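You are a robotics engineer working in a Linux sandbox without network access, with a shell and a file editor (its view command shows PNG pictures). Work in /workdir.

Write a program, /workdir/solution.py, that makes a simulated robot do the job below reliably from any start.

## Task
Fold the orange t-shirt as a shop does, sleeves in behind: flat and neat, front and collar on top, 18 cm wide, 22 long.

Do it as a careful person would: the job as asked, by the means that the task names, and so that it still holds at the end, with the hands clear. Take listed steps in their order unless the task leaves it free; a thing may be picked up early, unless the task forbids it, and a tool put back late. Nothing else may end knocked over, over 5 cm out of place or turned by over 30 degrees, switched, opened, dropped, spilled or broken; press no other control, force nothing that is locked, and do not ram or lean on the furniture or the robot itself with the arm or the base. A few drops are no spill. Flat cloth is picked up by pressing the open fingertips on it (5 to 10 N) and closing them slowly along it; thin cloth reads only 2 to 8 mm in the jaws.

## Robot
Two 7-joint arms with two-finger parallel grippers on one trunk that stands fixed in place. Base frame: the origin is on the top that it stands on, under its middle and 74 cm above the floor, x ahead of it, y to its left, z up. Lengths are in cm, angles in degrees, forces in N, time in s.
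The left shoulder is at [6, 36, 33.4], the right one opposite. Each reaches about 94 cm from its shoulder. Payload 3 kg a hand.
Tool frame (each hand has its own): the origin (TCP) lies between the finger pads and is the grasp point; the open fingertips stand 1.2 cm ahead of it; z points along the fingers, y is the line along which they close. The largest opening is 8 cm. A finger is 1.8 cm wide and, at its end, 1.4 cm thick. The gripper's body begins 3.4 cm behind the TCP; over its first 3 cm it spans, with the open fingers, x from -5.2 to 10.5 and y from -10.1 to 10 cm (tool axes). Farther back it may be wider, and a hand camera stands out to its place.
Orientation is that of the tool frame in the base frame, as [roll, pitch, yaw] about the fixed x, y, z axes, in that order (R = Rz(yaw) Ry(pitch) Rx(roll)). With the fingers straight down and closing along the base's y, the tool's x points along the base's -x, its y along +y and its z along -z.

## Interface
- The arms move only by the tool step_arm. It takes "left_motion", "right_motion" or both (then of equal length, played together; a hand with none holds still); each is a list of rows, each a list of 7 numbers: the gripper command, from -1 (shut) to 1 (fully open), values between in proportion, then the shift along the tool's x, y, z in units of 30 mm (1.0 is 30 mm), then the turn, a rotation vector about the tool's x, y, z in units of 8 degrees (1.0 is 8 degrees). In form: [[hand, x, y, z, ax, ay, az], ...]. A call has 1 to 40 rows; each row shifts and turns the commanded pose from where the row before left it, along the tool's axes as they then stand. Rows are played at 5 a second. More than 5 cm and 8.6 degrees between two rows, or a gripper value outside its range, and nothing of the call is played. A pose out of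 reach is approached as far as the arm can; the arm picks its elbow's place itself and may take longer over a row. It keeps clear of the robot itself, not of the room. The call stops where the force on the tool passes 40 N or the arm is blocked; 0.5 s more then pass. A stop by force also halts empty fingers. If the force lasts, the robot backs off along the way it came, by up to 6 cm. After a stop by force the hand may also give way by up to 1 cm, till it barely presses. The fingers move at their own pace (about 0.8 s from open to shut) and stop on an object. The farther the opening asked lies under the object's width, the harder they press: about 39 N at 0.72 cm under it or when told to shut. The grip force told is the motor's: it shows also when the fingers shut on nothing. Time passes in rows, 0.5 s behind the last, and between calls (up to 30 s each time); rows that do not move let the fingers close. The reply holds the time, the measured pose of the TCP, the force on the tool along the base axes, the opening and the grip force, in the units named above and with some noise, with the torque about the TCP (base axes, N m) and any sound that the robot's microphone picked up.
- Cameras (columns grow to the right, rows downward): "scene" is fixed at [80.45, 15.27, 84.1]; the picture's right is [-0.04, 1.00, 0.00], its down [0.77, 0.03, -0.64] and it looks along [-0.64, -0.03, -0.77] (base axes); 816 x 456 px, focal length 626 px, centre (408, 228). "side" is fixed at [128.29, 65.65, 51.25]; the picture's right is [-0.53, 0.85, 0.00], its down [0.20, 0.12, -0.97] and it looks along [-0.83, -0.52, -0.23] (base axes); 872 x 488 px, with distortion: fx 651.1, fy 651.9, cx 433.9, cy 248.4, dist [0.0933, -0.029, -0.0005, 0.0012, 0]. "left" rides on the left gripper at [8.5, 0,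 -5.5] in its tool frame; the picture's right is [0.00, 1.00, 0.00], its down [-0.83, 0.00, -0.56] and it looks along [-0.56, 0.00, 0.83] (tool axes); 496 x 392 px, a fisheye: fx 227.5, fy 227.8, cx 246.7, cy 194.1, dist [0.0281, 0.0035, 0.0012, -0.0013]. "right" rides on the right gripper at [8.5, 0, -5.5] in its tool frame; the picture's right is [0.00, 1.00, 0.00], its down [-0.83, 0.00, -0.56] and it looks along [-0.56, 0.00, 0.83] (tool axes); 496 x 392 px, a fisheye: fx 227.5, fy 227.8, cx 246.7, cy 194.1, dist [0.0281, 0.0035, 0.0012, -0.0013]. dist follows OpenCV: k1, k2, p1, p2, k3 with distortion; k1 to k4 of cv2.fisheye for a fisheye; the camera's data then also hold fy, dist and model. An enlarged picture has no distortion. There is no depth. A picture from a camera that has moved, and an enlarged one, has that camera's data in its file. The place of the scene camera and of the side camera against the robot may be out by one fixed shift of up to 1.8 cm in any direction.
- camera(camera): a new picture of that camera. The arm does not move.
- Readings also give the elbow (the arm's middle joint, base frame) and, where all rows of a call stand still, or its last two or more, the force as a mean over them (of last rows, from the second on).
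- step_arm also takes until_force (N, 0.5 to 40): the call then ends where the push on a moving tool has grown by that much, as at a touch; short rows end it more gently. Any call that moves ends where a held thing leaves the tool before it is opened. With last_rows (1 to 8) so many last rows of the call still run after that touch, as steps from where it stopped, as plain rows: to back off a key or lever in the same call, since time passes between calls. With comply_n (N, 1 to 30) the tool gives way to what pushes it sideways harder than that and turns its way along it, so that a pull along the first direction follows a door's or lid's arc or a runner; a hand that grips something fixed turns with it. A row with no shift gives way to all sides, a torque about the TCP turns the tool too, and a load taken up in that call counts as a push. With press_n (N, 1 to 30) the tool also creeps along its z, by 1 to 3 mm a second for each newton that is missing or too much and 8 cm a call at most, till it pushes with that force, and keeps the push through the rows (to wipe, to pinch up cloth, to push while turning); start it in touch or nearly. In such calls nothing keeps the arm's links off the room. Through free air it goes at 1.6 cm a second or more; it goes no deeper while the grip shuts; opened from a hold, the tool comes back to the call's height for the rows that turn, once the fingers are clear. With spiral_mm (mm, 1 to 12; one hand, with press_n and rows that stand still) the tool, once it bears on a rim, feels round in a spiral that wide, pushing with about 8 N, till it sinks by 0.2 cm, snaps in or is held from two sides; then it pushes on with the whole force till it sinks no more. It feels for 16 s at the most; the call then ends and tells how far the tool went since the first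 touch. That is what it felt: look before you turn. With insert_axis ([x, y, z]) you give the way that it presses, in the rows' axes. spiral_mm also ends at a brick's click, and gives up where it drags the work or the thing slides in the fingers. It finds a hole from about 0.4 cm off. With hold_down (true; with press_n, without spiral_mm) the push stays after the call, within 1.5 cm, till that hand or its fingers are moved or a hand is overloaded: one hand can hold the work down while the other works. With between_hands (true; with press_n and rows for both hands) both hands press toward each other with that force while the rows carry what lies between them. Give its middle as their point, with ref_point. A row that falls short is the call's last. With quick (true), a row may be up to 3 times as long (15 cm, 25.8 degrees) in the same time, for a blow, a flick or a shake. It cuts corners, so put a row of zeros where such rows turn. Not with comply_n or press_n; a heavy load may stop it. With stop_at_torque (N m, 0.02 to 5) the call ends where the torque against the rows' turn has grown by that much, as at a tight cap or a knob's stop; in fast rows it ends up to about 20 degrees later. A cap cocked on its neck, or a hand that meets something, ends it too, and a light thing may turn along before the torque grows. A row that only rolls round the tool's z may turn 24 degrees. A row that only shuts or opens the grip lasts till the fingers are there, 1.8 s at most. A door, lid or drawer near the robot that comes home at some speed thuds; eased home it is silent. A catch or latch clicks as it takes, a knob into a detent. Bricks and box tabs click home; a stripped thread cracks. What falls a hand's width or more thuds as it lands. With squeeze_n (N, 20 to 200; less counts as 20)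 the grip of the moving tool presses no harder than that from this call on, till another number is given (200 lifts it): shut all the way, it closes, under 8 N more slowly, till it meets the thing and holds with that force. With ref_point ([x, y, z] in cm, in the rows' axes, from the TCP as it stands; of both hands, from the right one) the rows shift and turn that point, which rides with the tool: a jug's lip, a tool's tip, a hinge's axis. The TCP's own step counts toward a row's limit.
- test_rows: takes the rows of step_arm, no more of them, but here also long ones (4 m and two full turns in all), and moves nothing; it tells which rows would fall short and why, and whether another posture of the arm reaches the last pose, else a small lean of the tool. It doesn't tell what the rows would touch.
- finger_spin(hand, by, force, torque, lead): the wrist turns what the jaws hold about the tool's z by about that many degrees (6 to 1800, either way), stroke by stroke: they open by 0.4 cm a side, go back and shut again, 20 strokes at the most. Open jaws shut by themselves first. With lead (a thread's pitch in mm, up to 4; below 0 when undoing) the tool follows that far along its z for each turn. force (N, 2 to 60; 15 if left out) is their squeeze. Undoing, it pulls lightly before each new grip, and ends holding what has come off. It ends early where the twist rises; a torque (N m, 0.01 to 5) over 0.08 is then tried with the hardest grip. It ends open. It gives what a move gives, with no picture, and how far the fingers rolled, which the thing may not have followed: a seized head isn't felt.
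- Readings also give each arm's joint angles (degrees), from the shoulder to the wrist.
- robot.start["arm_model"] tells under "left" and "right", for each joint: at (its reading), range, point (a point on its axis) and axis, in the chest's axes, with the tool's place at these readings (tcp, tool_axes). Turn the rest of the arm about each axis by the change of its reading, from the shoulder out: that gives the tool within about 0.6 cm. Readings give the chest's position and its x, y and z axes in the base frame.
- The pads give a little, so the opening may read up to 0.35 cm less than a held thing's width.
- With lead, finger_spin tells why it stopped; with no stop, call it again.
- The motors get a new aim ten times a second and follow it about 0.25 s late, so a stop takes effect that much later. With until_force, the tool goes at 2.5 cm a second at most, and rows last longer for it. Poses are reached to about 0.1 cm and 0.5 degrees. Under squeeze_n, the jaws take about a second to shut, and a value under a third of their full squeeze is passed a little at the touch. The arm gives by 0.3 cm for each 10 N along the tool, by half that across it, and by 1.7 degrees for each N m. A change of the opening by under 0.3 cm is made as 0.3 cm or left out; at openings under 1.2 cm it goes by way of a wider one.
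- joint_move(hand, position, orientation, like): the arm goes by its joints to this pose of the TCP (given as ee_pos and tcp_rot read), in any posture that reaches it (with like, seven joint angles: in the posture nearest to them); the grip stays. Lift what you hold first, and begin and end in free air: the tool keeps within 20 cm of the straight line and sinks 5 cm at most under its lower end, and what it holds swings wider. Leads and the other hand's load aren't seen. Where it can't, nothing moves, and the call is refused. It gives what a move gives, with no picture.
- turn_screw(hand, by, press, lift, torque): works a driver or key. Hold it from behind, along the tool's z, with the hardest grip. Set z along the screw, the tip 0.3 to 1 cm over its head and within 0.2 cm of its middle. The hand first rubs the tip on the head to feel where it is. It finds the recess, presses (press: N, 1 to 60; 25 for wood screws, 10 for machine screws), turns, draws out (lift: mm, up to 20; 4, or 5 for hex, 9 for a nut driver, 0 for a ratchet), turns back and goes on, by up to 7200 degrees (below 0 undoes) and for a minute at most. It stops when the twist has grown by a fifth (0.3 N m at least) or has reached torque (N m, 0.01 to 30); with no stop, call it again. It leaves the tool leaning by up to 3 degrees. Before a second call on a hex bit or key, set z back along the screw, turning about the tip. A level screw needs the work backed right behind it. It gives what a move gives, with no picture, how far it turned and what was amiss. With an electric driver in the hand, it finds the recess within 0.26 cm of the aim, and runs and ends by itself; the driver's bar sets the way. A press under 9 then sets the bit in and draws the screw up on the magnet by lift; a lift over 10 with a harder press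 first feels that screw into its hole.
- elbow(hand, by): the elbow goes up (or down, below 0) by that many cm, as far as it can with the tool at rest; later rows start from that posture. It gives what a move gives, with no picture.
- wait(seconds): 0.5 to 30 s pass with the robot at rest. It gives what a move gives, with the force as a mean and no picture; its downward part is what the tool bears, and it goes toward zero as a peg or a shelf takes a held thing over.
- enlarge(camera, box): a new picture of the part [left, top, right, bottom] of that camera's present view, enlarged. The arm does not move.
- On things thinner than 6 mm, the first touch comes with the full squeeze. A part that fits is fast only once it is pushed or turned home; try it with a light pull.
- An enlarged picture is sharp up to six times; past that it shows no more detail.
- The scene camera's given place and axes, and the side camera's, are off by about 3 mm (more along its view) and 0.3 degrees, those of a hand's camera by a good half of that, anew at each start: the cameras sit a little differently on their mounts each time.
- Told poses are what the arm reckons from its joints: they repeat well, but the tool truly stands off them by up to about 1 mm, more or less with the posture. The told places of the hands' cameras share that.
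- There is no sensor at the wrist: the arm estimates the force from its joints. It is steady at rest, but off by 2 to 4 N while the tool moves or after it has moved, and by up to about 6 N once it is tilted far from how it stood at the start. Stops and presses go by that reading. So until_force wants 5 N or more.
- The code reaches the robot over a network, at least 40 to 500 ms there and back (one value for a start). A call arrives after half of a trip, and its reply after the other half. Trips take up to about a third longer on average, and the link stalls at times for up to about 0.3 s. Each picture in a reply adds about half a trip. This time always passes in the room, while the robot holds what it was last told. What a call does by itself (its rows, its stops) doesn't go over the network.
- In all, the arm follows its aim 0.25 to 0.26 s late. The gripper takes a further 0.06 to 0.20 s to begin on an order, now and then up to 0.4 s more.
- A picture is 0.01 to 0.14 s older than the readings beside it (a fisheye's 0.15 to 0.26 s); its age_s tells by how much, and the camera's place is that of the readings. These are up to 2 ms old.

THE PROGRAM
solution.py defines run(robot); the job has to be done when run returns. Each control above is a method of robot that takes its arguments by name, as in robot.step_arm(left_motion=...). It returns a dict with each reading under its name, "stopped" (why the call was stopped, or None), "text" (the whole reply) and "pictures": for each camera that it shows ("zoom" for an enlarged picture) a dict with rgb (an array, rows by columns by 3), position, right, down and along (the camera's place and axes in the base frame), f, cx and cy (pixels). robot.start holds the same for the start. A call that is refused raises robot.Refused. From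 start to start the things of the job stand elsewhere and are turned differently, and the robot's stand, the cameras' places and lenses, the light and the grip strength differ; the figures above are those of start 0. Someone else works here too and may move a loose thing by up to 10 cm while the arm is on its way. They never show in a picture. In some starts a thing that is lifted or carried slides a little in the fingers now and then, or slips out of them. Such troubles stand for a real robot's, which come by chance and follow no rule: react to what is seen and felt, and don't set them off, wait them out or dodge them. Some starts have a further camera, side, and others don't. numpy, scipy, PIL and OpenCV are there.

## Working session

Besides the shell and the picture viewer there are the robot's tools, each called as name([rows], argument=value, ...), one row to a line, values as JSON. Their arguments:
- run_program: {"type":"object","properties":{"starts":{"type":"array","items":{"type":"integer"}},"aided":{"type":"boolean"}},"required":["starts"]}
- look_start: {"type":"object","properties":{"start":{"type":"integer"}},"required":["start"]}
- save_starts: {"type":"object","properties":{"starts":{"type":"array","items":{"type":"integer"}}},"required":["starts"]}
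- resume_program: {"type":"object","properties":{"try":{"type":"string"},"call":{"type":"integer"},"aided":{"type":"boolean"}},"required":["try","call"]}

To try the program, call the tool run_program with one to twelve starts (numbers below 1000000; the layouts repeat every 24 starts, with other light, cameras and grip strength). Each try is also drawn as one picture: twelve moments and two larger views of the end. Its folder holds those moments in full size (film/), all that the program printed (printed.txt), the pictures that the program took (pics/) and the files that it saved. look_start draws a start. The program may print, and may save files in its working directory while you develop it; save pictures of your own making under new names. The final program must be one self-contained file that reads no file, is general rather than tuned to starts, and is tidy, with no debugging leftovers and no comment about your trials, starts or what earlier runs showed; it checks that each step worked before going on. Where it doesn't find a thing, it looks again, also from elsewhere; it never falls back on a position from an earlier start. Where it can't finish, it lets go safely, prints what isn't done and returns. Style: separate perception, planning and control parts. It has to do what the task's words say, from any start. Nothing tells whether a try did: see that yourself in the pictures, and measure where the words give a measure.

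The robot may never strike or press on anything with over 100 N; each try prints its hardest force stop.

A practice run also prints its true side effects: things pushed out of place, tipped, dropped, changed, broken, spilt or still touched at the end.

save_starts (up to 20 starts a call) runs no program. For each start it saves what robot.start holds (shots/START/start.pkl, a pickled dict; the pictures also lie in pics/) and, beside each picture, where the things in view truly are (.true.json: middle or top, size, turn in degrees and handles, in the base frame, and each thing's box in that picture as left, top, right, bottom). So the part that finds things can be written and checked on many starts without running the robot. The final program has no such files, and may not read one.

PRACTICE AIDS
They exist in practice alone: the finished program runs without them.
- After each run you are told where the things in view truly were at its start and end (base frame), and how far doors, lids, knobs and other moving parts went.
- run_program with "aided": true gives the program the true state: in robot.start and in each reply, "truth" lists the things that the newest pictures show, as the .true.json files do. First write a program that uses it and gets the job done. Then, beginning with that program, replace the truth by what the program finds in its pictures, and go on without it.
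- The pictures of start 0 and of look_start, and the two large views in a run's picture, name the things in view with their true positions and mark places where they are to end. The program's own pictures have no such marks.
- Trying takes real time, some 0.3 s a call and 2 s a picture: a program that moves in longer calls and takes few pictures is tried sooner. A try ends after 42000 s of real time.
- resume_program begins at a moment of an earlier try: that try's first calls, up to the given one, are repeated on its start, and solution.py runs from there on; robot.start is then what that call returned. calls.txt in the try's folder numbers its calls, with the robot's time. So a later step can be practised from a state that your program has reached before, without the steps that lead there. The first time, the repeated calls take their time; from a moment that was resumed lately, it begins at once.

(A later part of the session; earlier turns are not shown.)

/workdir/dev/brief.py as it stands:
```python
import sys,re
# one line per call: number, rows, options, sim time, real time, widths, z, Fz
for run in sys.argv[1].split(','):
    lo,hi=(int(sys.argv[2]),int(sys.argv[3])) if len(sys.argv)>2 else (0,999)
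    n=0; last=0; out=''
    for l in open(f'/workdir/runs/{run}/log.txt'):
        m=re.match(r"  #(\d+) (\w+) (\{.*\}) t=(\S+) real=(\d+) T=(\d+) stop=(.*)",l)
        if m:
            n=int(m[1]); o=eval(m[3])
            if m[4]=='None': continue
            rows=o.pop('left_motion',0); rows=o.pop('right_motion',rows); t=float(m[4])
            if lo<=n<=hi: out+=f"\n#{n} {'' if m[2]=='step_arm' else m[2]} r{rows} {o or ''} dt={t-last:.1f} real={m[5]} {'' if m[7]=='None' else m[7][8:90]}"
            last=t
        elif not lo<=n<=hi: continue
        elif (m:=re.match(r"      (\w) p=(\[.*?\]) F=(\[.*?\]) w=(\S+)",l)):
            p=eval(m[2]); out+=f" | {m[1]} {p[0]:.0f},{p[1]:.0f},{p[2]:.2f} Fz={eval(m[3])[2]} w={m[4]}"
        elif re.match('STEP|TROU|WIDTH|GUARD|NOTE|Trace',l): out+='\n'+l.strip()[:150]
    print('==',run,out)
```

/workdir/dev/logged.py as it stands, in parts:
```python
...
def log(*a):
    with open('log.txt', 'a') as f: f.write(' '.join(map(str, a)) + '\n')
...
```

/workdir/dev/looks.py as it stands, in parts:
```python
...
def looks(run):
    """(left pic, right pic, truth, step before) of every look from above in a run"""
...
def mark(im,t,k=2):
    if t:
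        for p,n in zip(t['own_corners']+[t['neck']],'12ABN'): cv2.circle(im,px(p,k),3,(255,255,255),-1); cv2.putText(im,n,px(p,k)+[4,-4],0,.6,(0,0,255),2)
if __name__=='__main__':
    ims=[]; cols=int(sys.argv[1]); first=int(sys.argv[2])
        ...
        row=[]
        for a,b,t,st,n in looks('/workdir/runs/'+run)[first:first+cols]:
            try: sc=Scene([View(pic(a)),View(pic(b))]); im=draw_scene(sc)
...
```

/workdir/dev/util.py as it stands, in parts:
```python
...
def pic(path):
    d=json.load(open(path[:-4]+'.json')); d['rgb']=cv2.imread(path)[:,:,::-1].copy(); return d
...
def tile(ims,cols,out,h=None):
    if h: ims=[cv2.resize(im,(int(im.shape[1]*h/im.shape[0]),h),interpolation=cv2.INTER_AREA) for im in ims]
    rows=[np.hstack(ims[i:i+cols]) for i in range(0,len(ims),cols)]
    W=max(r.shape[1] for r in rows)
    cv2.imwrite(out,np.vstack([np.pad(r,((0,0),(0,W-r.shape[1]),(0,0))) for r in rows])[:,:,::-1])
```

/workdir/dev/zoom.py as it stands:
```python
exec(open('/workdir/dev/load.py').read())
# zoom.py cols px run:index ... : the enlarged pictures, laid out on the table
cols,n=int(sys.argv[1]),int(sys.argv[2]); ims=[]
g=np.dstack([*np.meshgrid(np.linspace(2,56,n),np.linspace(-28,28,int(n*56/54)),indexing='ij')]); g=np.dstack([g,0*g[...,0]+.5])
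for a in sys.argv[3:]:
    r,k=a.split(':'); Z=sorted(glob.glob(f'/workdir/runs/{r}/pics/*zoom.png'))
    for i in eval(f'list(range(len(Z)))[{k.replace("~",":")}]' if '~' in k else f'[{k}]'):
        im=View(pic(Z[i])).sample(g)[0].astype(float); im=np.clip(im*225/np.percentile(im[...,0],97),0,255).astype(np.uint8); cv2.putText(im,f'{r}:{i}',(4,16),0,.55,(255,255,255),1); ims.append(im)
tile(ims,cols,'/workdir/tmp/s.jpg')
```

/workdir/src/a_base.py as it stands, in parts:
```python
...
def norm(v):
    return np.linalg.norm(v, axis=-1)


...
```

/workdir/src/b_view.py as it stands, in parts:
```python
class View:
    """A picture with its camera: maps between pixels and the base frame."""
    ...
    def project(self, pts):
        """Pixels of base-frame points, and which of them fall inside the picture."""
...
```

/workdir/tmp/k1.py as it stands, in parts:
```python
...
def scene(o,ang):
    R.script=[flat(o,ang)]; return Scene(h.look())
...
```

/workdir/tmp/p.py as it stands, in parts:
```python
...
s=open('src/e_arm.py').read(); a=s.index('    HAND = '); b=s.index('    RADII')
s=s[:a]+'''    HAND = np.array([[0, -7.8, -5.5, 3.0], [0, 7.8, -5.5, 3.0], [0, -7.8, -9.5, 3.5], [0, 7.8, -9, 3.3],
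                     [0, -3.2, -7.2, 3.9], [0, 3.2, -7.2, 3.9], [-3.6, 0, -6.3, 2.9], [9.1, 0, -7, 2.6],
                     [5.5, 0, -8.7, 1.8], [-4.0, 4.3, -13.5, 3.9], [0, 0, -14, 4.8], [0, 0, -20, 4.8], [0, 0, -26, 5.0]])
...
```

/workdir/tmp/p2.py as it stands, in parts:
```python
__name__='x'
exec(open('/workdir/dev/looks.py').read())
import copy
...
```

View /workdir/tmp/s.jpg

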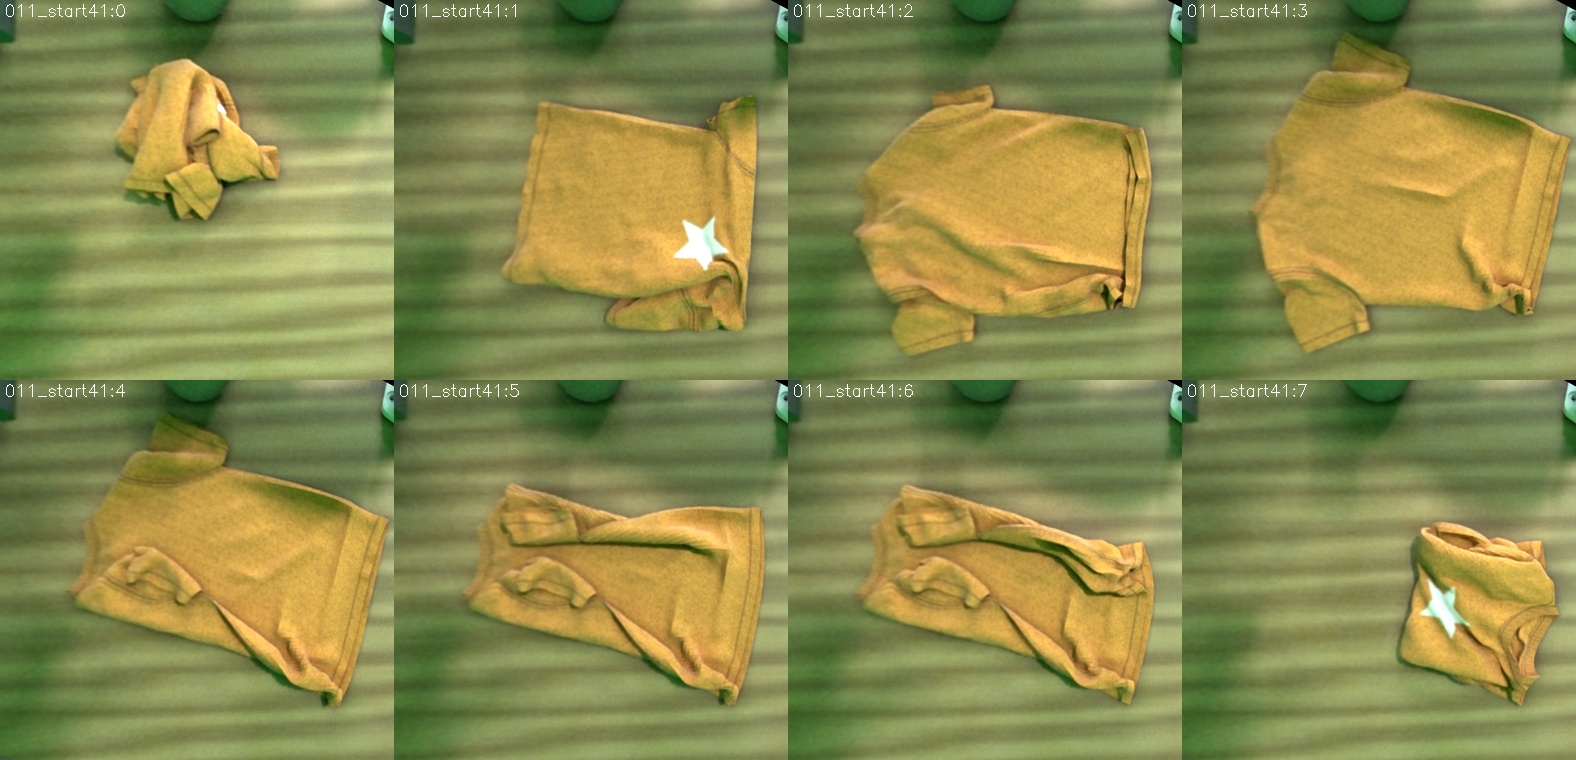

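```bash
cd /workdir && which gcc g++ cc clang tcc; python3 -c "
import importlib
for m in 'numba torch jax sklearn skimage cffi cython mujoco warp taichi'.split():
    try: importlib.import_module(m); print(m,'yes')
    except Exception as e: print(m,'no')
"; nproc; cat dev/load.py dev/util.py; python3 - <<'E'
import cv2,glob,numpy as np
fs=['41/pics/039','41/pics/064']+[f[14:-10] for r in (34,29,35,32) for f in sorted(glob.glob(f'runs/011_start{r}/pics/*scene.png'))[1:3]]
ims=[]
for f in fs[:10]:
    im=cv2.imread(f'runs/011_start{f}_scene.png'); h,w=im.shape[:2]; im=cv2.resize(im[:, w//2-h//2-40:w//2+h//2-40],(400,400)); cv2.putText(im,f,(4,16),0,.55,(255,255,255),1); ims.append(im)
ims=[ims[i] for i in (0,1,2,3,4,6,8,9)]
cv2.imwrite('tmp/s.jpg',np.vstack([np.hstack(ims[:4]),np.hstack(ims[4:8])]))
print(cv2.imread('runs/011_start41/pics/073_zoom.png').shape)
E
python3 dev/brief.py 011_start41 54 72
```

```text
numba no
torch no
jax no
sklearn no
skimage no
cffi no
cython no
mujoco yes
warp no
taichi no
2
import sys, glob, time, os
os.environ.setdefault('OMP_NUM_THREADS','1'); os.environ.setdefault('OPENBLAS_NUM_THREADS','1')
sys.path.insert(0,'/workdir/dev')
from util import *
for _f in sorted(glob.glob('/workdir/src/*.py')): exec(compile(open(_f).read(),_f,'exec'))
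np.set_printoptions(precision=1,suppress=True,linewidth=170)
import json, cv2, numpy as np, pickle, glob
def pic(path):
    d=json.load(open(path[:-4]+'.json')); d['rgb']=cv2.imread(path)[:,:,::-1].copy(); return d
def start(i): return pickle.load(open(f'/workdir/shots/{i}/start.pkl','rb'))
def tile(ims,cols,out,h=None):
    if h: ims=[cv2.resize(im,(int(im.shape[1]*h/im.shape[0]),h),interpolation=cv2.INTER_AREA) for im in ims]
    rows=[np.hstack(ims[i:i+cols]) for i in range(0,len(ims),cols)]
    W=max(r.shape[1] for r in rows)
    cv2.imwrite(out,np.vstack([np.pad(r,((0,0),(0,W-r.shape[1]),(0,0))) for r in rows])[:,:,::-1])
(496, 496, 3)
== 011_start41 
#54  r3  dt=1.5 real=38  | l 46,20,9.65 Fz=-0.1 w=3.52 | r 17,20,9.37 Fz=-0.1 w=3.55
#55  r15  dt=3.8 real=16  | l 33,15,36.07 Fz=-1.3 w=7.97 | r 33,-15,36.05 Fz=0.5 w=7.95
#56 joint_move r0 {'hand': 'right'} dt=1.4 real=3  | r 33,-15,36.18 Fz=0.5 w=7.95
NOTE laid Shirt(hem=array([36.1, 27. ]), up=array([-0.2, -1. ]), folded=frozenset(), misfit=np.float64(0.9735590040580074)) [3.2 3.9 0.6]
STEP fold 4
#60  r12  dt=10.2 real=21  | l 51,-10,9.50 Fz=0.4 w=2.77 | r 40,-33,41.26 Fz=-0.2 w=7.95
#62  r4  dt=2.0 real=15  | l 49,-9,1.63 Fz=0.4 w=2.77
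#63  r1  dt=0.9 real=25  | l 49,-9,1.58 Fz=3.2 w=2.78
#64  r3  dt=2.0 real=53  | l 49,-9,2.18 Fz=-1.2 w=0.3
#65  r16  dt=4.1 real=105  | l 28,-5,3.02 Fz=1.9 w=0.3 | r 40,-33,41.26 Fz=-0.1 w=7.95
#67  r1  dt=1.8 real=20  | l 28,-5,3.02 Fz=2.0 w=2.99
#68  r3  dt=1.3 real=16  | l 24,-5,9.65 Fz=-2.0 w=3.01 | r 40,-33,41.25 Fz=-0.1 w=7.95
#69  r11  dt=3.0 real=5  | l 33,15,36.21 Fz=-1.4 w=7.97 | r 33,-15,36.20 Fz=1.7 w=7.95
#70 joint_move r0 {'hand': 'left'} dt=2.1 real=4  | l 33,15,36.16 Fz=-0.4 w=7.97which: no gcc in (/usr/local/sbin:/usr/local/bin:/usr/sbin:/usr/bin:/sbin:/bin)
which: no g++ in (/usr/local/sbin:/usr/local/bin:/usr/sbin:/usr/bin:/sbin:/bin)
which: no cc in (/usr/local/sbin:/usr/local/bin:/usr/sbin:/usr/bin:/sbin:/bin)
which: no clang in (/usr/local/sbin:/usr/local/bin:/usr/sbin:/usr/bin:/sbin:/bin)
which: no tcc in (/usr/local/sbin:/usr/local/bin:/usr/sbin:/usr/bin:/sbin:/bin)
```

View /workdir/tmp/s.jpg

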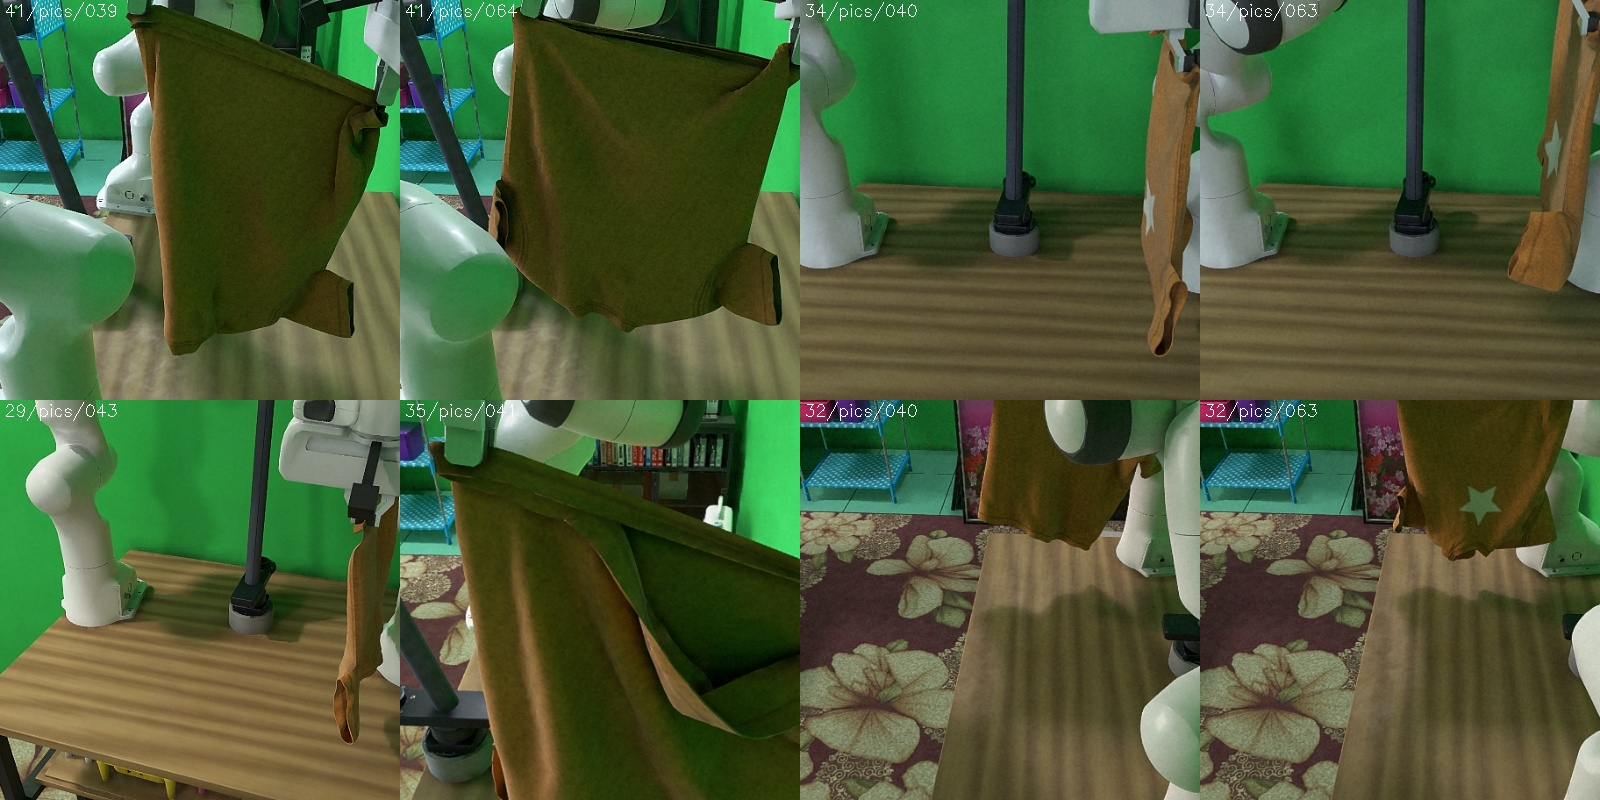

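```bash
cd /workdir; cat dev/draw.py; grep -m2 TRUTH runs/011_start41/log.txt; python3 - <<'E'
exec(open('/workdir/dev/looks.py').read().split("if __name__")[0])
ims=[]
for r in ('011_start41','011_start29','011_start34'):
    a,b,t,st,n=looks('/workdir/runs/'+r)[0]
    v=View(pic(sorted(glob.glob(f'/workdir/runs/{r}/pics/*zoom.png'))[0]))
    P=np.array(t['own_corners']+[t['neck']]); P=P if P.shape[1]==3 else np.c_[P,np.ones(5)]
    q=v.project(P)[0]; c=q.mean(0).astype(int); k=2.4; o=np.maximum(c-110,0)
    im=cv2.resize(v.rgb[o[1]:o[1]+220,o[0]:o[0]+220],(528,528),interpolation=cv2.INTER_CUBIC)
    for p,nm in zip(((q-o)*k).astype(int),'12ABN'): cv2.circle(im,p,3,(255,255,255),-1); cv2.putText(im,nm,p+[4,-4],0,.7,(0,0,255),2)
    ims.append(im)
tile(ims,3,'/workdir/tmp/s.jpg')
E
```

```text
def top(im,k=2):
    # table map -> picture with x down, y right
    return cv2.resize(np.clip(im,0,255).astype(np.uint8),None,fx=k,fy=k,interpolation=cv2.INTER_LINEAR)
def px(p,k=2):
    return np.round(((np.asarray(p)[...,:2]-CORNER)/CELL*k+(k-1)/2)[...,::-1]).astype(np.int32)
def draw_scene(sc,k=2,which=None):
    w=np.array([m.seen for m in sc.maps])[...,None]*1.0; rgb=np.exp([m.light for m in sc.maps])-4
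    im=(rgb*w).sum(0)/np.maximum(w.sum(0),1) if which is None else rgb[which]
    im=top(im*210/np.median(im[sc.mask][:,0]),k)
    cv2.polylines(im,[px(sc.outline,k)],True,(0,255,255),1)
    cv2.polylines(im,[px([[sc.edge,-40],[sc.edge,40]],k)],False,(255,0,255),1)
    for c in cv2.findContours(sc.print.astype(np.uint8),0,1)[0]: cv2.polylines(im,[c*k],True,(255,0,0),1)
    return im
def draw_pinch(im,p,k,col=(255,255,255)):
    for s in (1,-1):
        c=p.point+s*p.closing*(p.opening/2+.7)
        cv2.polylines(im,[px(c+np.array([[1,1],[1,-1],[-1,-1],[-1,1]])@[.7*p.closing,.9*left_of(p.closing)],k)],True,col,1)
TRUTH 3 {"name": "orange t-shirt", "centre": [22.5, 0.2, 2.8], "corners": [[27.7, 11.7, 0.7], [12.5, 1.0, 3.8], [14.4, -8.6, 1.3], [33.5, -1.7, 1.1]], "top_z": 7.3, "own_corners": [[20.4, -6.0, 0.2], [29.3, -3.5, 0.2], [32.1, -0.5, 0.1], [14.1, -3.9, 0.1]], "lies_open": 0.21, "neck": [24.8, 10.1, 0.2]}
TRUTH 7 {"name": "orange t-shirt", "centre": [22.5, 0.2, 2.8], "corners": [[27.7, 11.7, 0.7], [12.5, 1.0, 3.8], [14.4, -8.6, 1.3], [33.5, -1.7, 1.1]], "top_z": 7.3, "own_corners": [[20.4, -6.0, 0.2], [29.3, -3.5, 0.2], [32.1, -0.5, 0.1], [14.1, -3.9, 0.1]], "lies_open": 0.21, "neck": [24.8, 10.1, 0.2]}
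```

View /workdir/tmp/s.jpg

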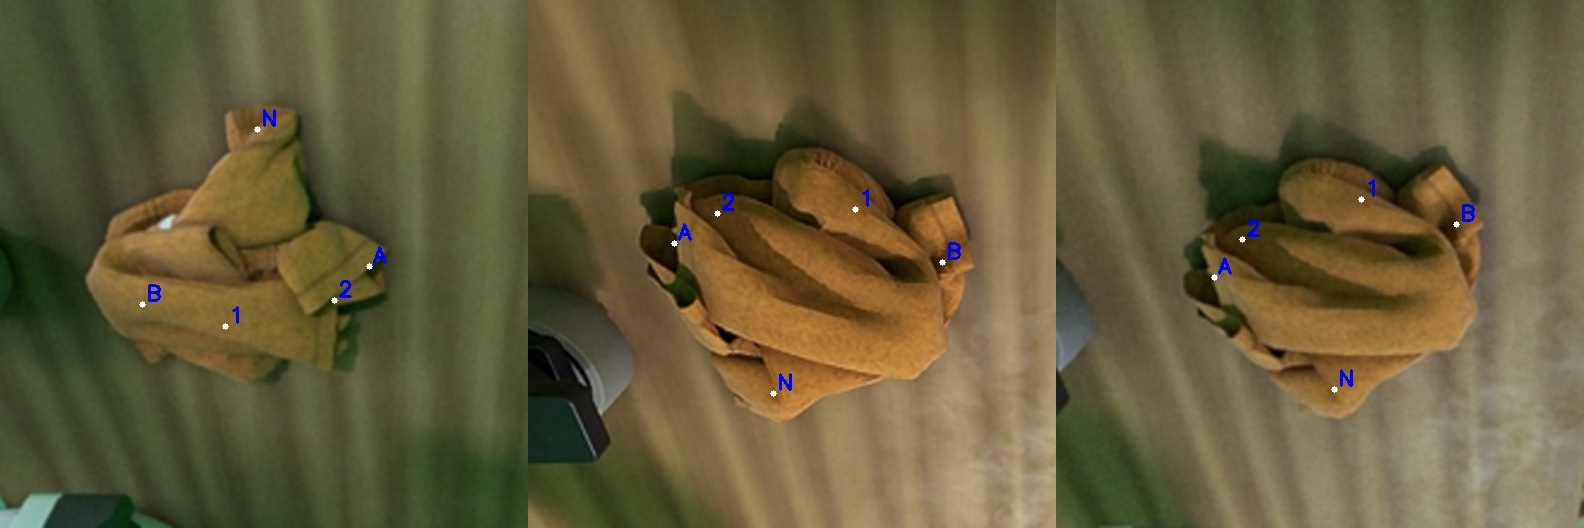

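```bash
cd /workdir; python3 - <<'E'
exec(open('/workdir/dev/looks.py').read().split("if __name__")[0])
ims=[]
for r in sorted(glob.glob('/workdir/runs/011_*')):
    a,b,t,st,n=looks(r)[0]
    v=View(pic(sorted(glob.glob(f'{r}/pics/*zoom.png'))[0]))
    P=np.array(t['own_corners']+[t['neck']])
    q=v.project(P)[0]; c=q.mean(0).astype(int); k=1.2; o=np.maximum(c-110,0)
    im=cv2.resize(v.rgb[o[1]:o[1]+220,o[0]:o[0]+220],(264,264),interpolation=cv2.INTER_CUBIC)
    for p,nm in zip(((q-o)*k).astype(int),'12ABN'): cv2.circle(im,p,2,(255,255,255),-1); cv2.putText(im,nm,p+[4,-4],0,.5,(0,0,255),1)
    cv2.putText(im,r[-2:],(4,16),0,.6,(255,255,255),1); ims.append(im)
    print(r[-2:],t['top_z'],t['lies_open'],t['centre'],norm(P[0]-P[1:]))
tile(ims,6,'/workdir/tmp/s.jpg')
for i in range(24):
    for f in glob.glob(f'/workdir/shots/{i}/pics/*.true.json')[:4]:
        T=json.load(open(f)); T=[x for x in (T if isinstance(T,list) else T.get('things',[])) if 'shirt' in x['name']]
        if T: print(i,T[0]['top_z'],T[0]['lies_open'],end=' | '); break
E
```

```text
24 7.3 0.21 [18.6, -0.2, 2.8] [ 9.2 12.9  6.7 16.7]
25 7.3 0.2 [22.6, -6.6, 2.8] [ 9.2 12.9  6.7 16.7]
26 7.3 0.21 [21.1, -0.8, 2.8] [ 9.2 12.8  6.7 16.7]
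27 7.3 0.2 [18.3, 10.7, 2.8] [ 9.2 12.9  6.7 16.8]
28 7.3 0.2 [26.2, 4.6, 2.8] [ 9.2 12.9  6.7 16.7]
29 7.3 0.2 [19.9, 5.1, 2.8] [ 9.2 12.9  6.7 16.8]
30 7.3 0.2 [18.4, 8.0, 2.8] [ 9.2 12.8  6.7 16.7]
32 7.3 0.2 [20.1, 8.9, 2.8] [ 9.2 12.9  6.7 16.8]
34 7.3 0.21 [24.6, 1.8, 2.8] [ 9.2 12.9  6.7 16.7]
35 7.3 0.21 [25.6, 4.4, 2.8] [ 9.1 12.8  6.7 16.6]
36 7.3 0.2 [26.7, 6.4, 2.8] [ 9.2 12.9  6.7 16.7]
41 7.3 0.21 [22.5, 0.2, 2.8] [ 9.2 12.9  6.6 16.7]
0 7.3 0.21 | 1 7.3 0.2 | 2 7.3 0.21 | 3 7.3 0.2 | 4 7.3 0.2 | 5 7.3 0.2 | 6 7.3 0.2 | 7 7.3 0.21 | 8 7.3 0.2 | 9 7.3 0.2 | 10 7.3 0.21 | 11 7.3 0.21 | 12 7.3 0.2 | 13 7.3 0.2 | 14 7.3 0.21 | 15 7.3 0.2 | 16 7.3 0.2 | 17 7.3 0.21 | 18 7.3 0.2 | 19 7.3 0.21 | 20 7.3 0.2 | 21 7.3 0.2 | 22 7.3 0.21 | 23 7.3 0.2 | 
```

View /workdir/tmp/s.jpg

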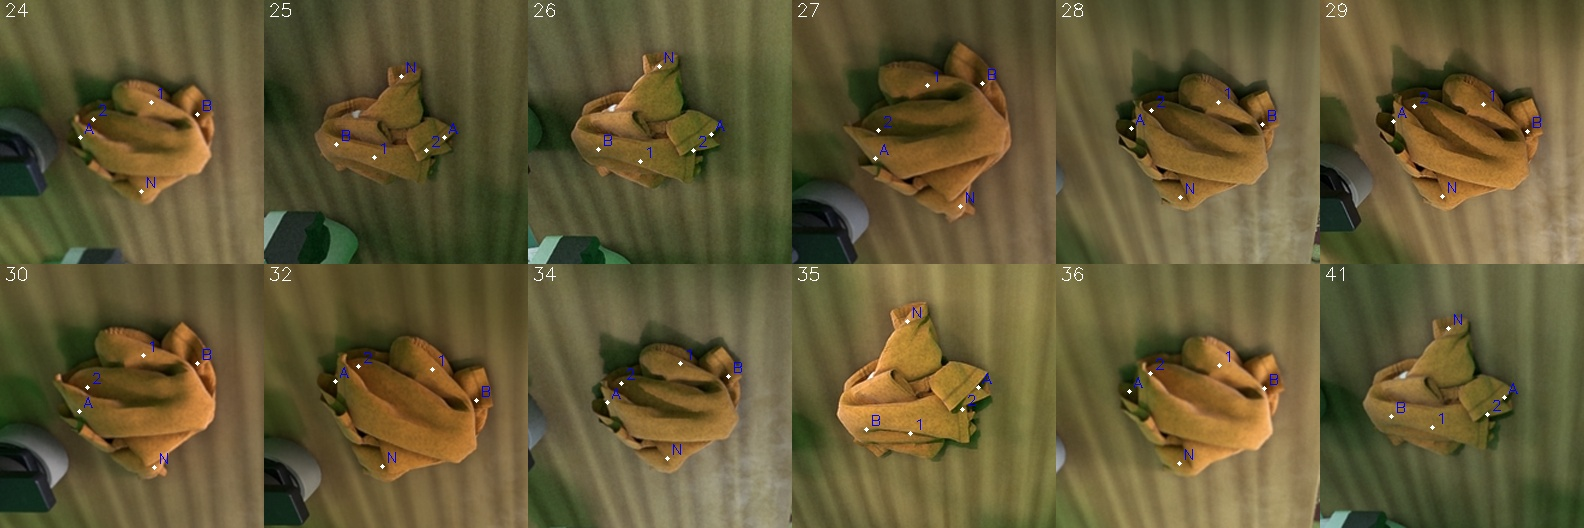

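```bash
cd /workdir; cat > tmp/r1.py <<'E'
exec(open('/workdir/dev/load.py').read())
ims=[];i2=[]
for a in sys.argv[1:]:
    r,k=a.split(':'); v=View(pic(sorted(glob.glob(f'/workdir/runs/011_start{r}/pics/*zoom.png'))[int(k)]))
    g=np.log(v.rgb[...,:2].astype(np.float32).sum(-1)+8)
    s=0.9; xx,yy,xy=[ndimage.gaussian_filter(g,s,order=o) for o in ((0,2),(2,0),(1,1))]
    c=cv2.GaussianBlur(xx-yy,(0,0),1.0); d=cv2.GaussianBlur(2*xy,(0,0),1.0)
    lam=(xx+yy)/2+np.hypot(xx-yy,2*xy)/2
    ims.append(v.rgb); i2.append(np.dstack([np.clip(lam*3500,0,255).astype(np.uint8)]*3))
tile(ims+i2,len(ims),'/workdir/tmp/s.jpg')
E
python3 tmp/r1.py 25:3 29:1 36:2
```

```text
(no output)
```

View /workdir/tmp/s.jpg

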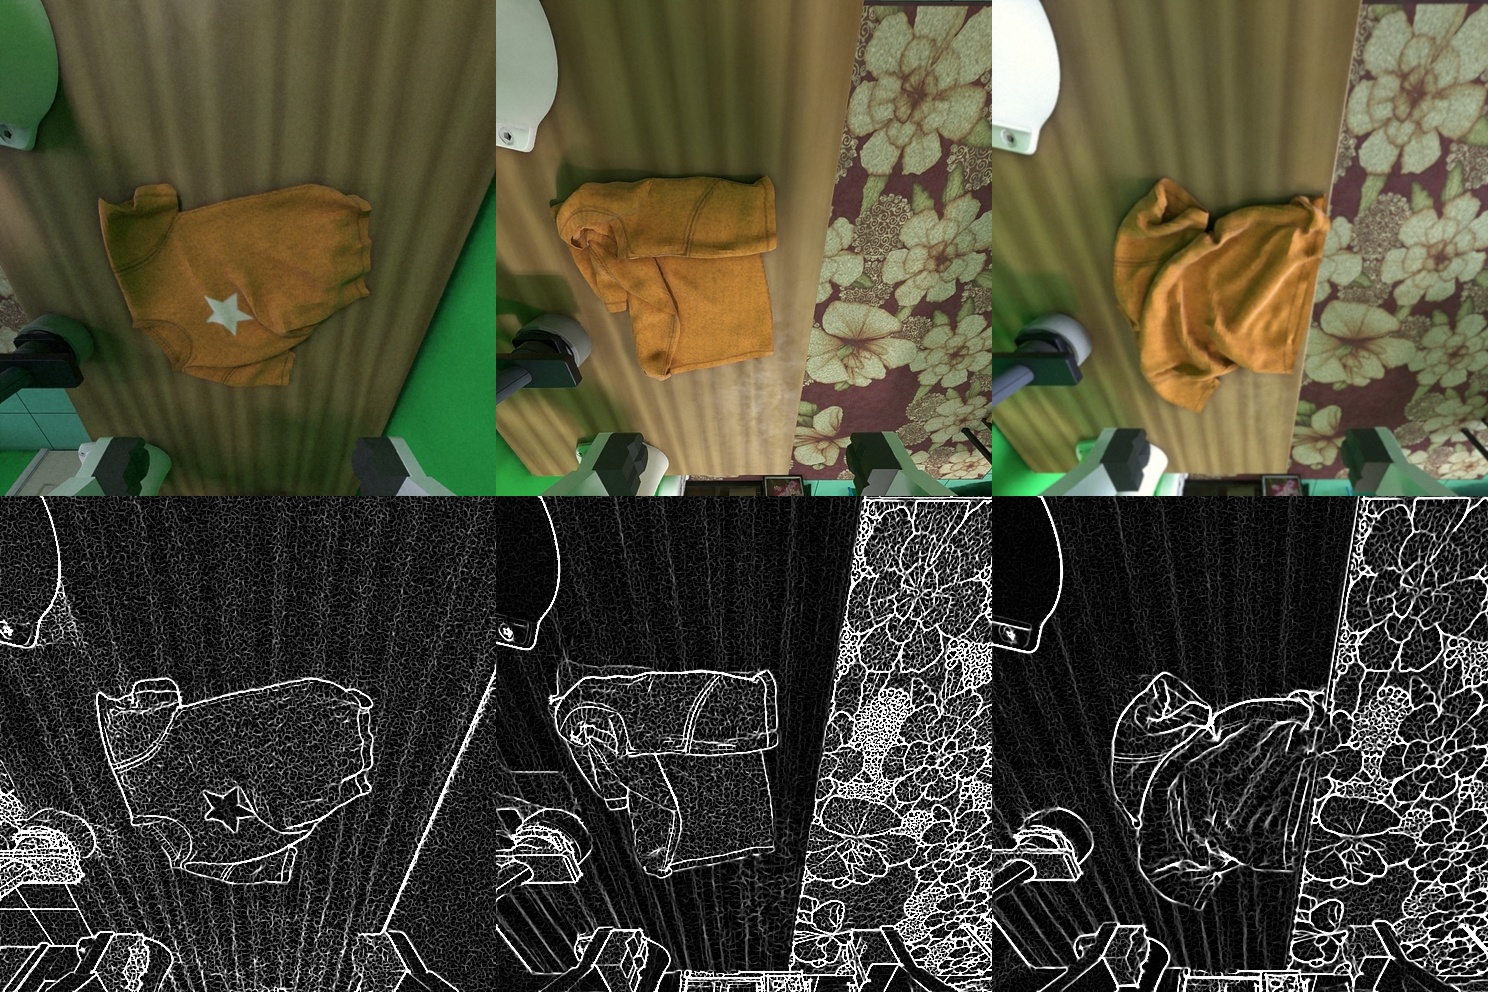

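```bash
cd /workdir && python3 dev/zoom.py 4 380 011_start25:7,8,9,11 011_start32:3,4,5,6 011_start34:3,4,5,6
```

```text
(no output)
```

View /workdir/tmp/s.jpg

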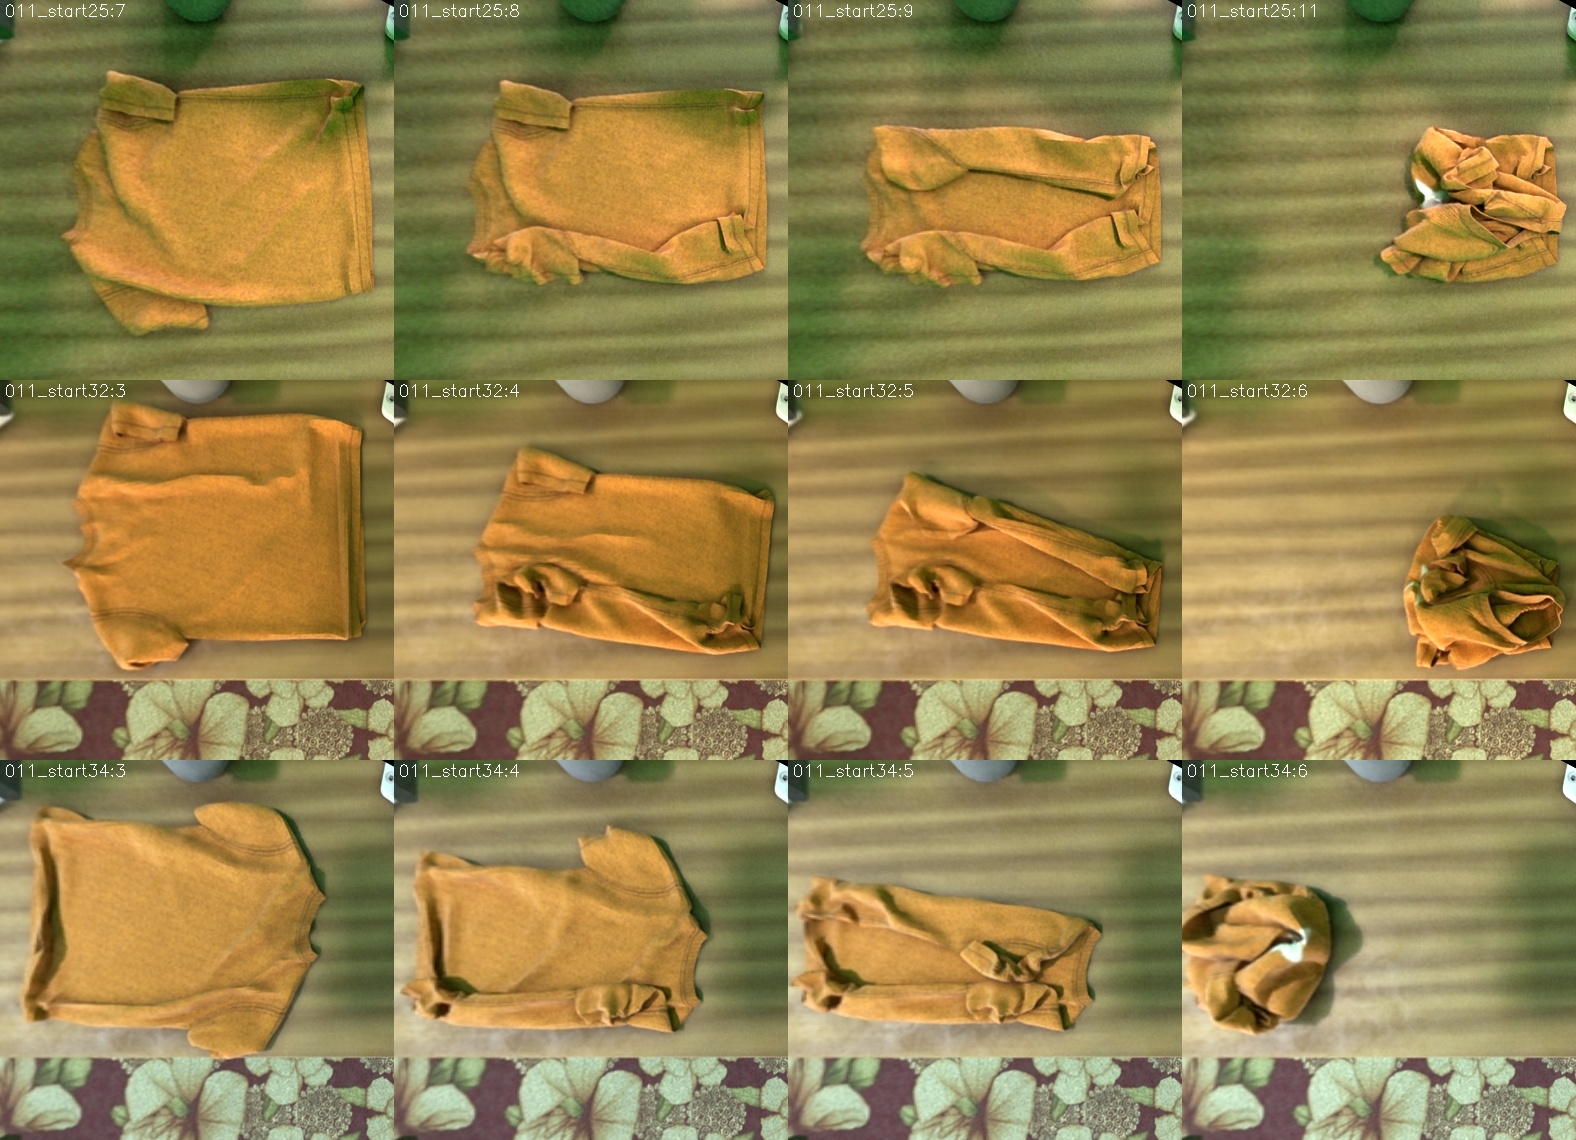

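```bash
cd /workdir && python3 dev/brief.py 011_start28,011_start30,011_start36,011_start24 8 19 | cut -c1-190; grep -h "stop=s" runs/011_*/log.txt | grep -v until_force | cut -c1-230 | sed 's/step_arm//' | head -30
```

```text
== 011_start28 
#8  r4  dt=2.5 real=73  | l 33,9,2.16 Fz=1.1 w=3.41 | r 22,-4,2.29 Fz=3.9 w=3.41
#9  r1  dt=1.0 real=74  | l 33,9,1.91 Fz=5.9 w=3.41 | r 22,-4,2.14 Fz=4.2 w=3.41
#10  r1  dt=1.0 real=63  | l 33,9,1.91 Fz=5.3 w=3.41 | r 22,-4,2.09 Fz=4.4 w=3.41
#11  r1  dt=1.0 real=85  | l 33,9,1.92 Fz=5.2 w=3.41 | r 22,-4,2.04 Fz=6.6 w=3.41
#12  r3  dt=6.7 real=769  | l 33,9,2.60 Fz=-0.2 w=0.28 | r 22,-4,2.74 Fz=-0.4 w=0.47
NOTE corners [22.  -6.2 35.5 11.8] None False
#13  r14  dt=3.6 real=281  | l 38,25,46.67 Fz=-1.0 w=0.25 | r 12,24,46.72 Fz=-0.5 w=0.47
#14  r7 {'until_force': 6} dt=1.5 real=119 in row 4 (left hand): the force on the tool changed by as much as was asked; the c | l 39,25,46.69 Fz=-1.4 w=0.0 | r 11,24,46.78 Fz=0.2 w=0.43
TROUBLE step 1 failed: there is no cloth between the fingers
#15  r12  dt=3.4 real=184  | l 42,0,7.11 Fz=0.0 w=0.0 | r 14,-0,7.07 Fz=1.4 w=0.43
#16  r1  dt=5.8 real=237  | l 42,0,7.10 Fz=-0.6 w=4.0 | r 14,-0,7.12 Fz=1.7 w=4.03
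#17  r4  dt=1.6 real=50  | l 42,0,14.08 Fz=-0.6 w=4.0 | r 15,-1,13.96 Fz=1.0 w=4.03
#18  r20  dt=4.8 real=20  | l 33,15,36.11 Fz=-1.3 w=8.0 | r 33,-15,36.14 Fz=-0.6 w=8.0
#19 joint_move r0 {'hand': 'right'} dt=1.8 real=4  | r 33,-15,36.20 Fz=1.1 w=8.0
== 011_start30 
#8  r4  dt=1.9 real=81  | l 24,15,2.40 Fz=1.4 w=3.38 | r 16,-1,2.21 Fz=1.4 w=3.38
#9  r1  dt=0.8 real=68  | l 24,15,1.96 Fz=1.4 w=3.38 | r 16,-1,1.89 Fz=5.8 w=3.38
#10  r1  dt=0.8 real=52  | l 24,15,1.76 Fz=10.2 w=3.38 | r 16,-1,1.90 Fz=5.2 w=3.38
#11  r1  dt=0.8 real=48  | l 24,15,1.77 Fz=8.9 w=3.38 | r 16,-1,1.85 Fz=7.7 w=3.34
#12  r3  dt=6.5 real=725  | l 24,15,2.46 Fz=0.6 w=0.35 | r 16,-1,2.49 Fz=-0.3 w=0.78
NOTE corners [18.5 -3.2 25.2 18. ] None False
#13  r17  dt=4.0 real=313  | l 38,-25,46.78 Fz=-0.5 w=0.32 | r 12,-24,46.57 Fz=-1.6 w=0.7
#14  r7 {'until_force': 6} dt=0.9 real=80 in row 3 (right hand): the held thing left the tool; the commanded pose is now the | l 40,-24,46.71 Fz=-0.1 w=0.3 | r 11,-24,46.58 Fz=-0.2 w=0.0
TROUBLE step 1 failed: there is no cloth between the fingers
#15  r12  dt=3.2 real=228  | l 43,0,7.25 Fz=2.2 w=0.3 | r 13,-0,7.18 Fz=-2.3 w=0.0
#16  r1  dt=1.2 real=90  | l 43,0,7.24 Fz=0.4 w=4.0 | r 13,-0,7.18 Fz=-2.4 w=4.0
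#17  r4  dt=1.4 real=71  | l 43,0,14.27 Fz=0.5 w=4.02 | r 15,-0,13.94 Fz=-0.9 w=4.0
#18  r10  dt=2.7 real=99  | l 33,15,36.25 Fz=0.8 w=8.0 | r 33,-15,36.30 Fz=-1.5 w=8.0
#19 joint_move r0 {'hand': 'left'} dt=1.3 real=6  | l 33,15,36.19 Fz=-0.2 w=8.0
== 011_start36 
#8  r4  dt=2.6 real=73  | l 28,13,2.30 Fz=5.0 w=3.36 | r 22,-2,2.29 Fz=3.7 w=3.36
#9  r1  dt=1.0 real=66  | l 28,13,2.19 Fz=5.3 w=3.36 | r 22,-2,2.04 Fz=11.3 w=3.34
#10  r1  dt=1.0 real=57  | l 28,13,2.17 Fz=6.4 w=3.36 | r 22,-2,2.03 Fz=12.0 w=3.34
#11  r1  dt=1.0 real=79  | l 28,13,2.12 Fz=7.0 w=3.36 | r 22,-2,2.03 Fz=11.7 w=3.34
#12  r1  dt=0.9 real=131  | l 28,13,2.02 Fz=11.5 w=3.36 | r 22,-2,2.03 Fz=11.8 w=3.34
#13  r3  dt=6.2 real=649  | l 28,13,2.62 Fz=-1.2 w=0.42 | r 22,-2,2.60 Fz=-0.7 w=0.36
NOTE corners [23.2 -4.8 28.  15.8] None False
#14  r17  dt=4.3 real=340  | l 39,25,46.70 Fz=0.3 w=0.46 | r 12,24,46.74 Fz=-1.0 w=0.38
#15  r7 {'until_force': 6} dt=1.3 real=77 in row 3 (left hand): the held thing left the tool; the commanded pose is now the  | l 40,25,46.67 Fz=1.0 w=0.0 | r 10,24,46.66 Fz=-0.1 w=0.34
TROUBLE step 1 failed: there is no cloth between the fingers
#16  r12  dt=3.3 real=171  | l 43,0,7.20 Fz=2.0 w=0.0 | r 13,-0,7.15 Fz=0.3 w=0.34
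#17  r1  dt=1.6 real=86  | l 43,0,7.22 Fz=0.9 w=3.99 | r 13,-0,7.17 Fz=-0.2 w=4.03
#18  r3  dt=1.4 real=53  | l 43,0,14.22 Fz=-1.3 w=3.99 | r 14,-1,13.87 Fz=-0.8 w=4.03
#19  r18  dt=4.4 real=36  | l 33,15,36.18 Fz=-0.1 w=8.0 | r 33,-15,36.16 Fz=-0.5 w=8.0
== 011_start24 
#9  r4  dt=1.8 real=144  | l 24,5,2.36 Fz=1.6 w=3.43 | r 15,-7,2.57 Fz=9.7 w=3.43
#10  r1  dt=0.7 real=76  | l 24,5,2.13 Fz=9.3 w=3.41 | r 15,-7,2.57 Fz=9.7 w=3.43
#11  r3  dt=6.0 real=694  | l 24,5,2.74 Fz=-0.7 w=0.44 | r 14,-7,3.13 Fz=-1.6 w=0.65
NOTE corners [ 16.8 -11.8  28.    7. ] None False
#12  r17  dt=4.5 real=283  | l 37,-25,46.46 Fz=0.3 w=0.31 | r 12,-24,46.68 Fz=-2.8 w=0.55
TROUBLE step 1 failed: an arm fell short of its goal
#13  r19  dt=4.9 real=365  | l 24,12,6.74 Fz=2.5 w=0.31 | r 22,-11,7.11 Fz=-1.1 w=0.49
#14  r1  dt=2.1 real=118  | l 24,11,6.81 Fz=-0.1 w=3.98 | r 22,-11,7.29 Fz=-1.6 w=4.0
#15  r2  dt=1.0 real=34  | l 26,12,12.23 Fz=-1.1 w=3.98 | r 23,-11,12.43 Fz=-2.0 w=4.0
#16  r18  dt=4.3 real=48  | l 33,15,36.14 Fz=-0.7 w=7.98 | r 33,-15,35.93 Fz=-1.3 w=8.01
#17 joint_move r0 {'hand': 'left'} dt=2.2 real=7  | l 33,15,36.23 Fz=-0.3 w=7.98
  #75  {'left_motion': 3, 'right_motion': 3} t=207.8 real=10 T=3900 stop=stopped in row 1 (left hand): the force on the tool passed its limit at 51 N (the readings are from after the stop); the commanded pose is now the me
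  #236  {'left_motion': 3, 'right_motion': 3} t=638.9 real=41 T=8149 stop=stopped in row 1 (left hand): the force on the tool passed its limit at 50 N (the readings are from after the stop); the commanded pose is now the m
  #83  {'left_motion': 1, 'right_motion': 1} t=210.9 real=11 T=3805 stop=stopped in row 1 (right hand): the force on the tool passed its limit at 52 N (the readings are from after the stop); the commanded pose is now the m
  #91  {'left_motion': 3, 'right_motion': 3} t=274.6 real=40 T=4750 stop=stopped in row 2 (right hand): the force on the tool passed its limit at 55 N (the readings are from after the stop); the commanded pose is now the m
  #23  {'left_motion': 12, 'right_motion': 12} t=77.0 real=25 T=2141 stop=stopped in row 12 (right hand): the force on the tool passed its limit at 40 N (the readings are from after the stop); the commanded pose is now the
  #66  {'left_motion': 3, 'right_motion': 3} t=179.3 real=59 T=3662 stop=stopped in row 1 (left hand): the force on the tool passed its limit at 48 N (the readings are from after the stop); the commanded pose is now the me
  #158  {'left_motion': 3, 'right_motion': 3} t=481.9 real=21 T=7053 stop=stopped in row 1 (right hand): the force on the tool passed its limit at 59 N (the readings are from after the stop); the commanded pose is now the 
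```

```bash
cd /workdir && ls runs/011_start30/film; python3 -c "
import cv2
im=cv2.imread('runs/011_start30/film.png'); print(im.shape); k=1500/im.shape[1]; cv2.imwrite('tmp/s.jpg',cv2.resize(im,None,fx=k,fy=k,interpolation=cv2.INTER_AREA))"
```

```text
00_0s.png
01_26s.png
02_26s.png
03_37s.png
04_37s.png
05_45s.png
06_45s.png
07_50s.png
08_50s.png
09_57s.png
10_57s.png
11_60s.png
(1000, 1280, 3)
```

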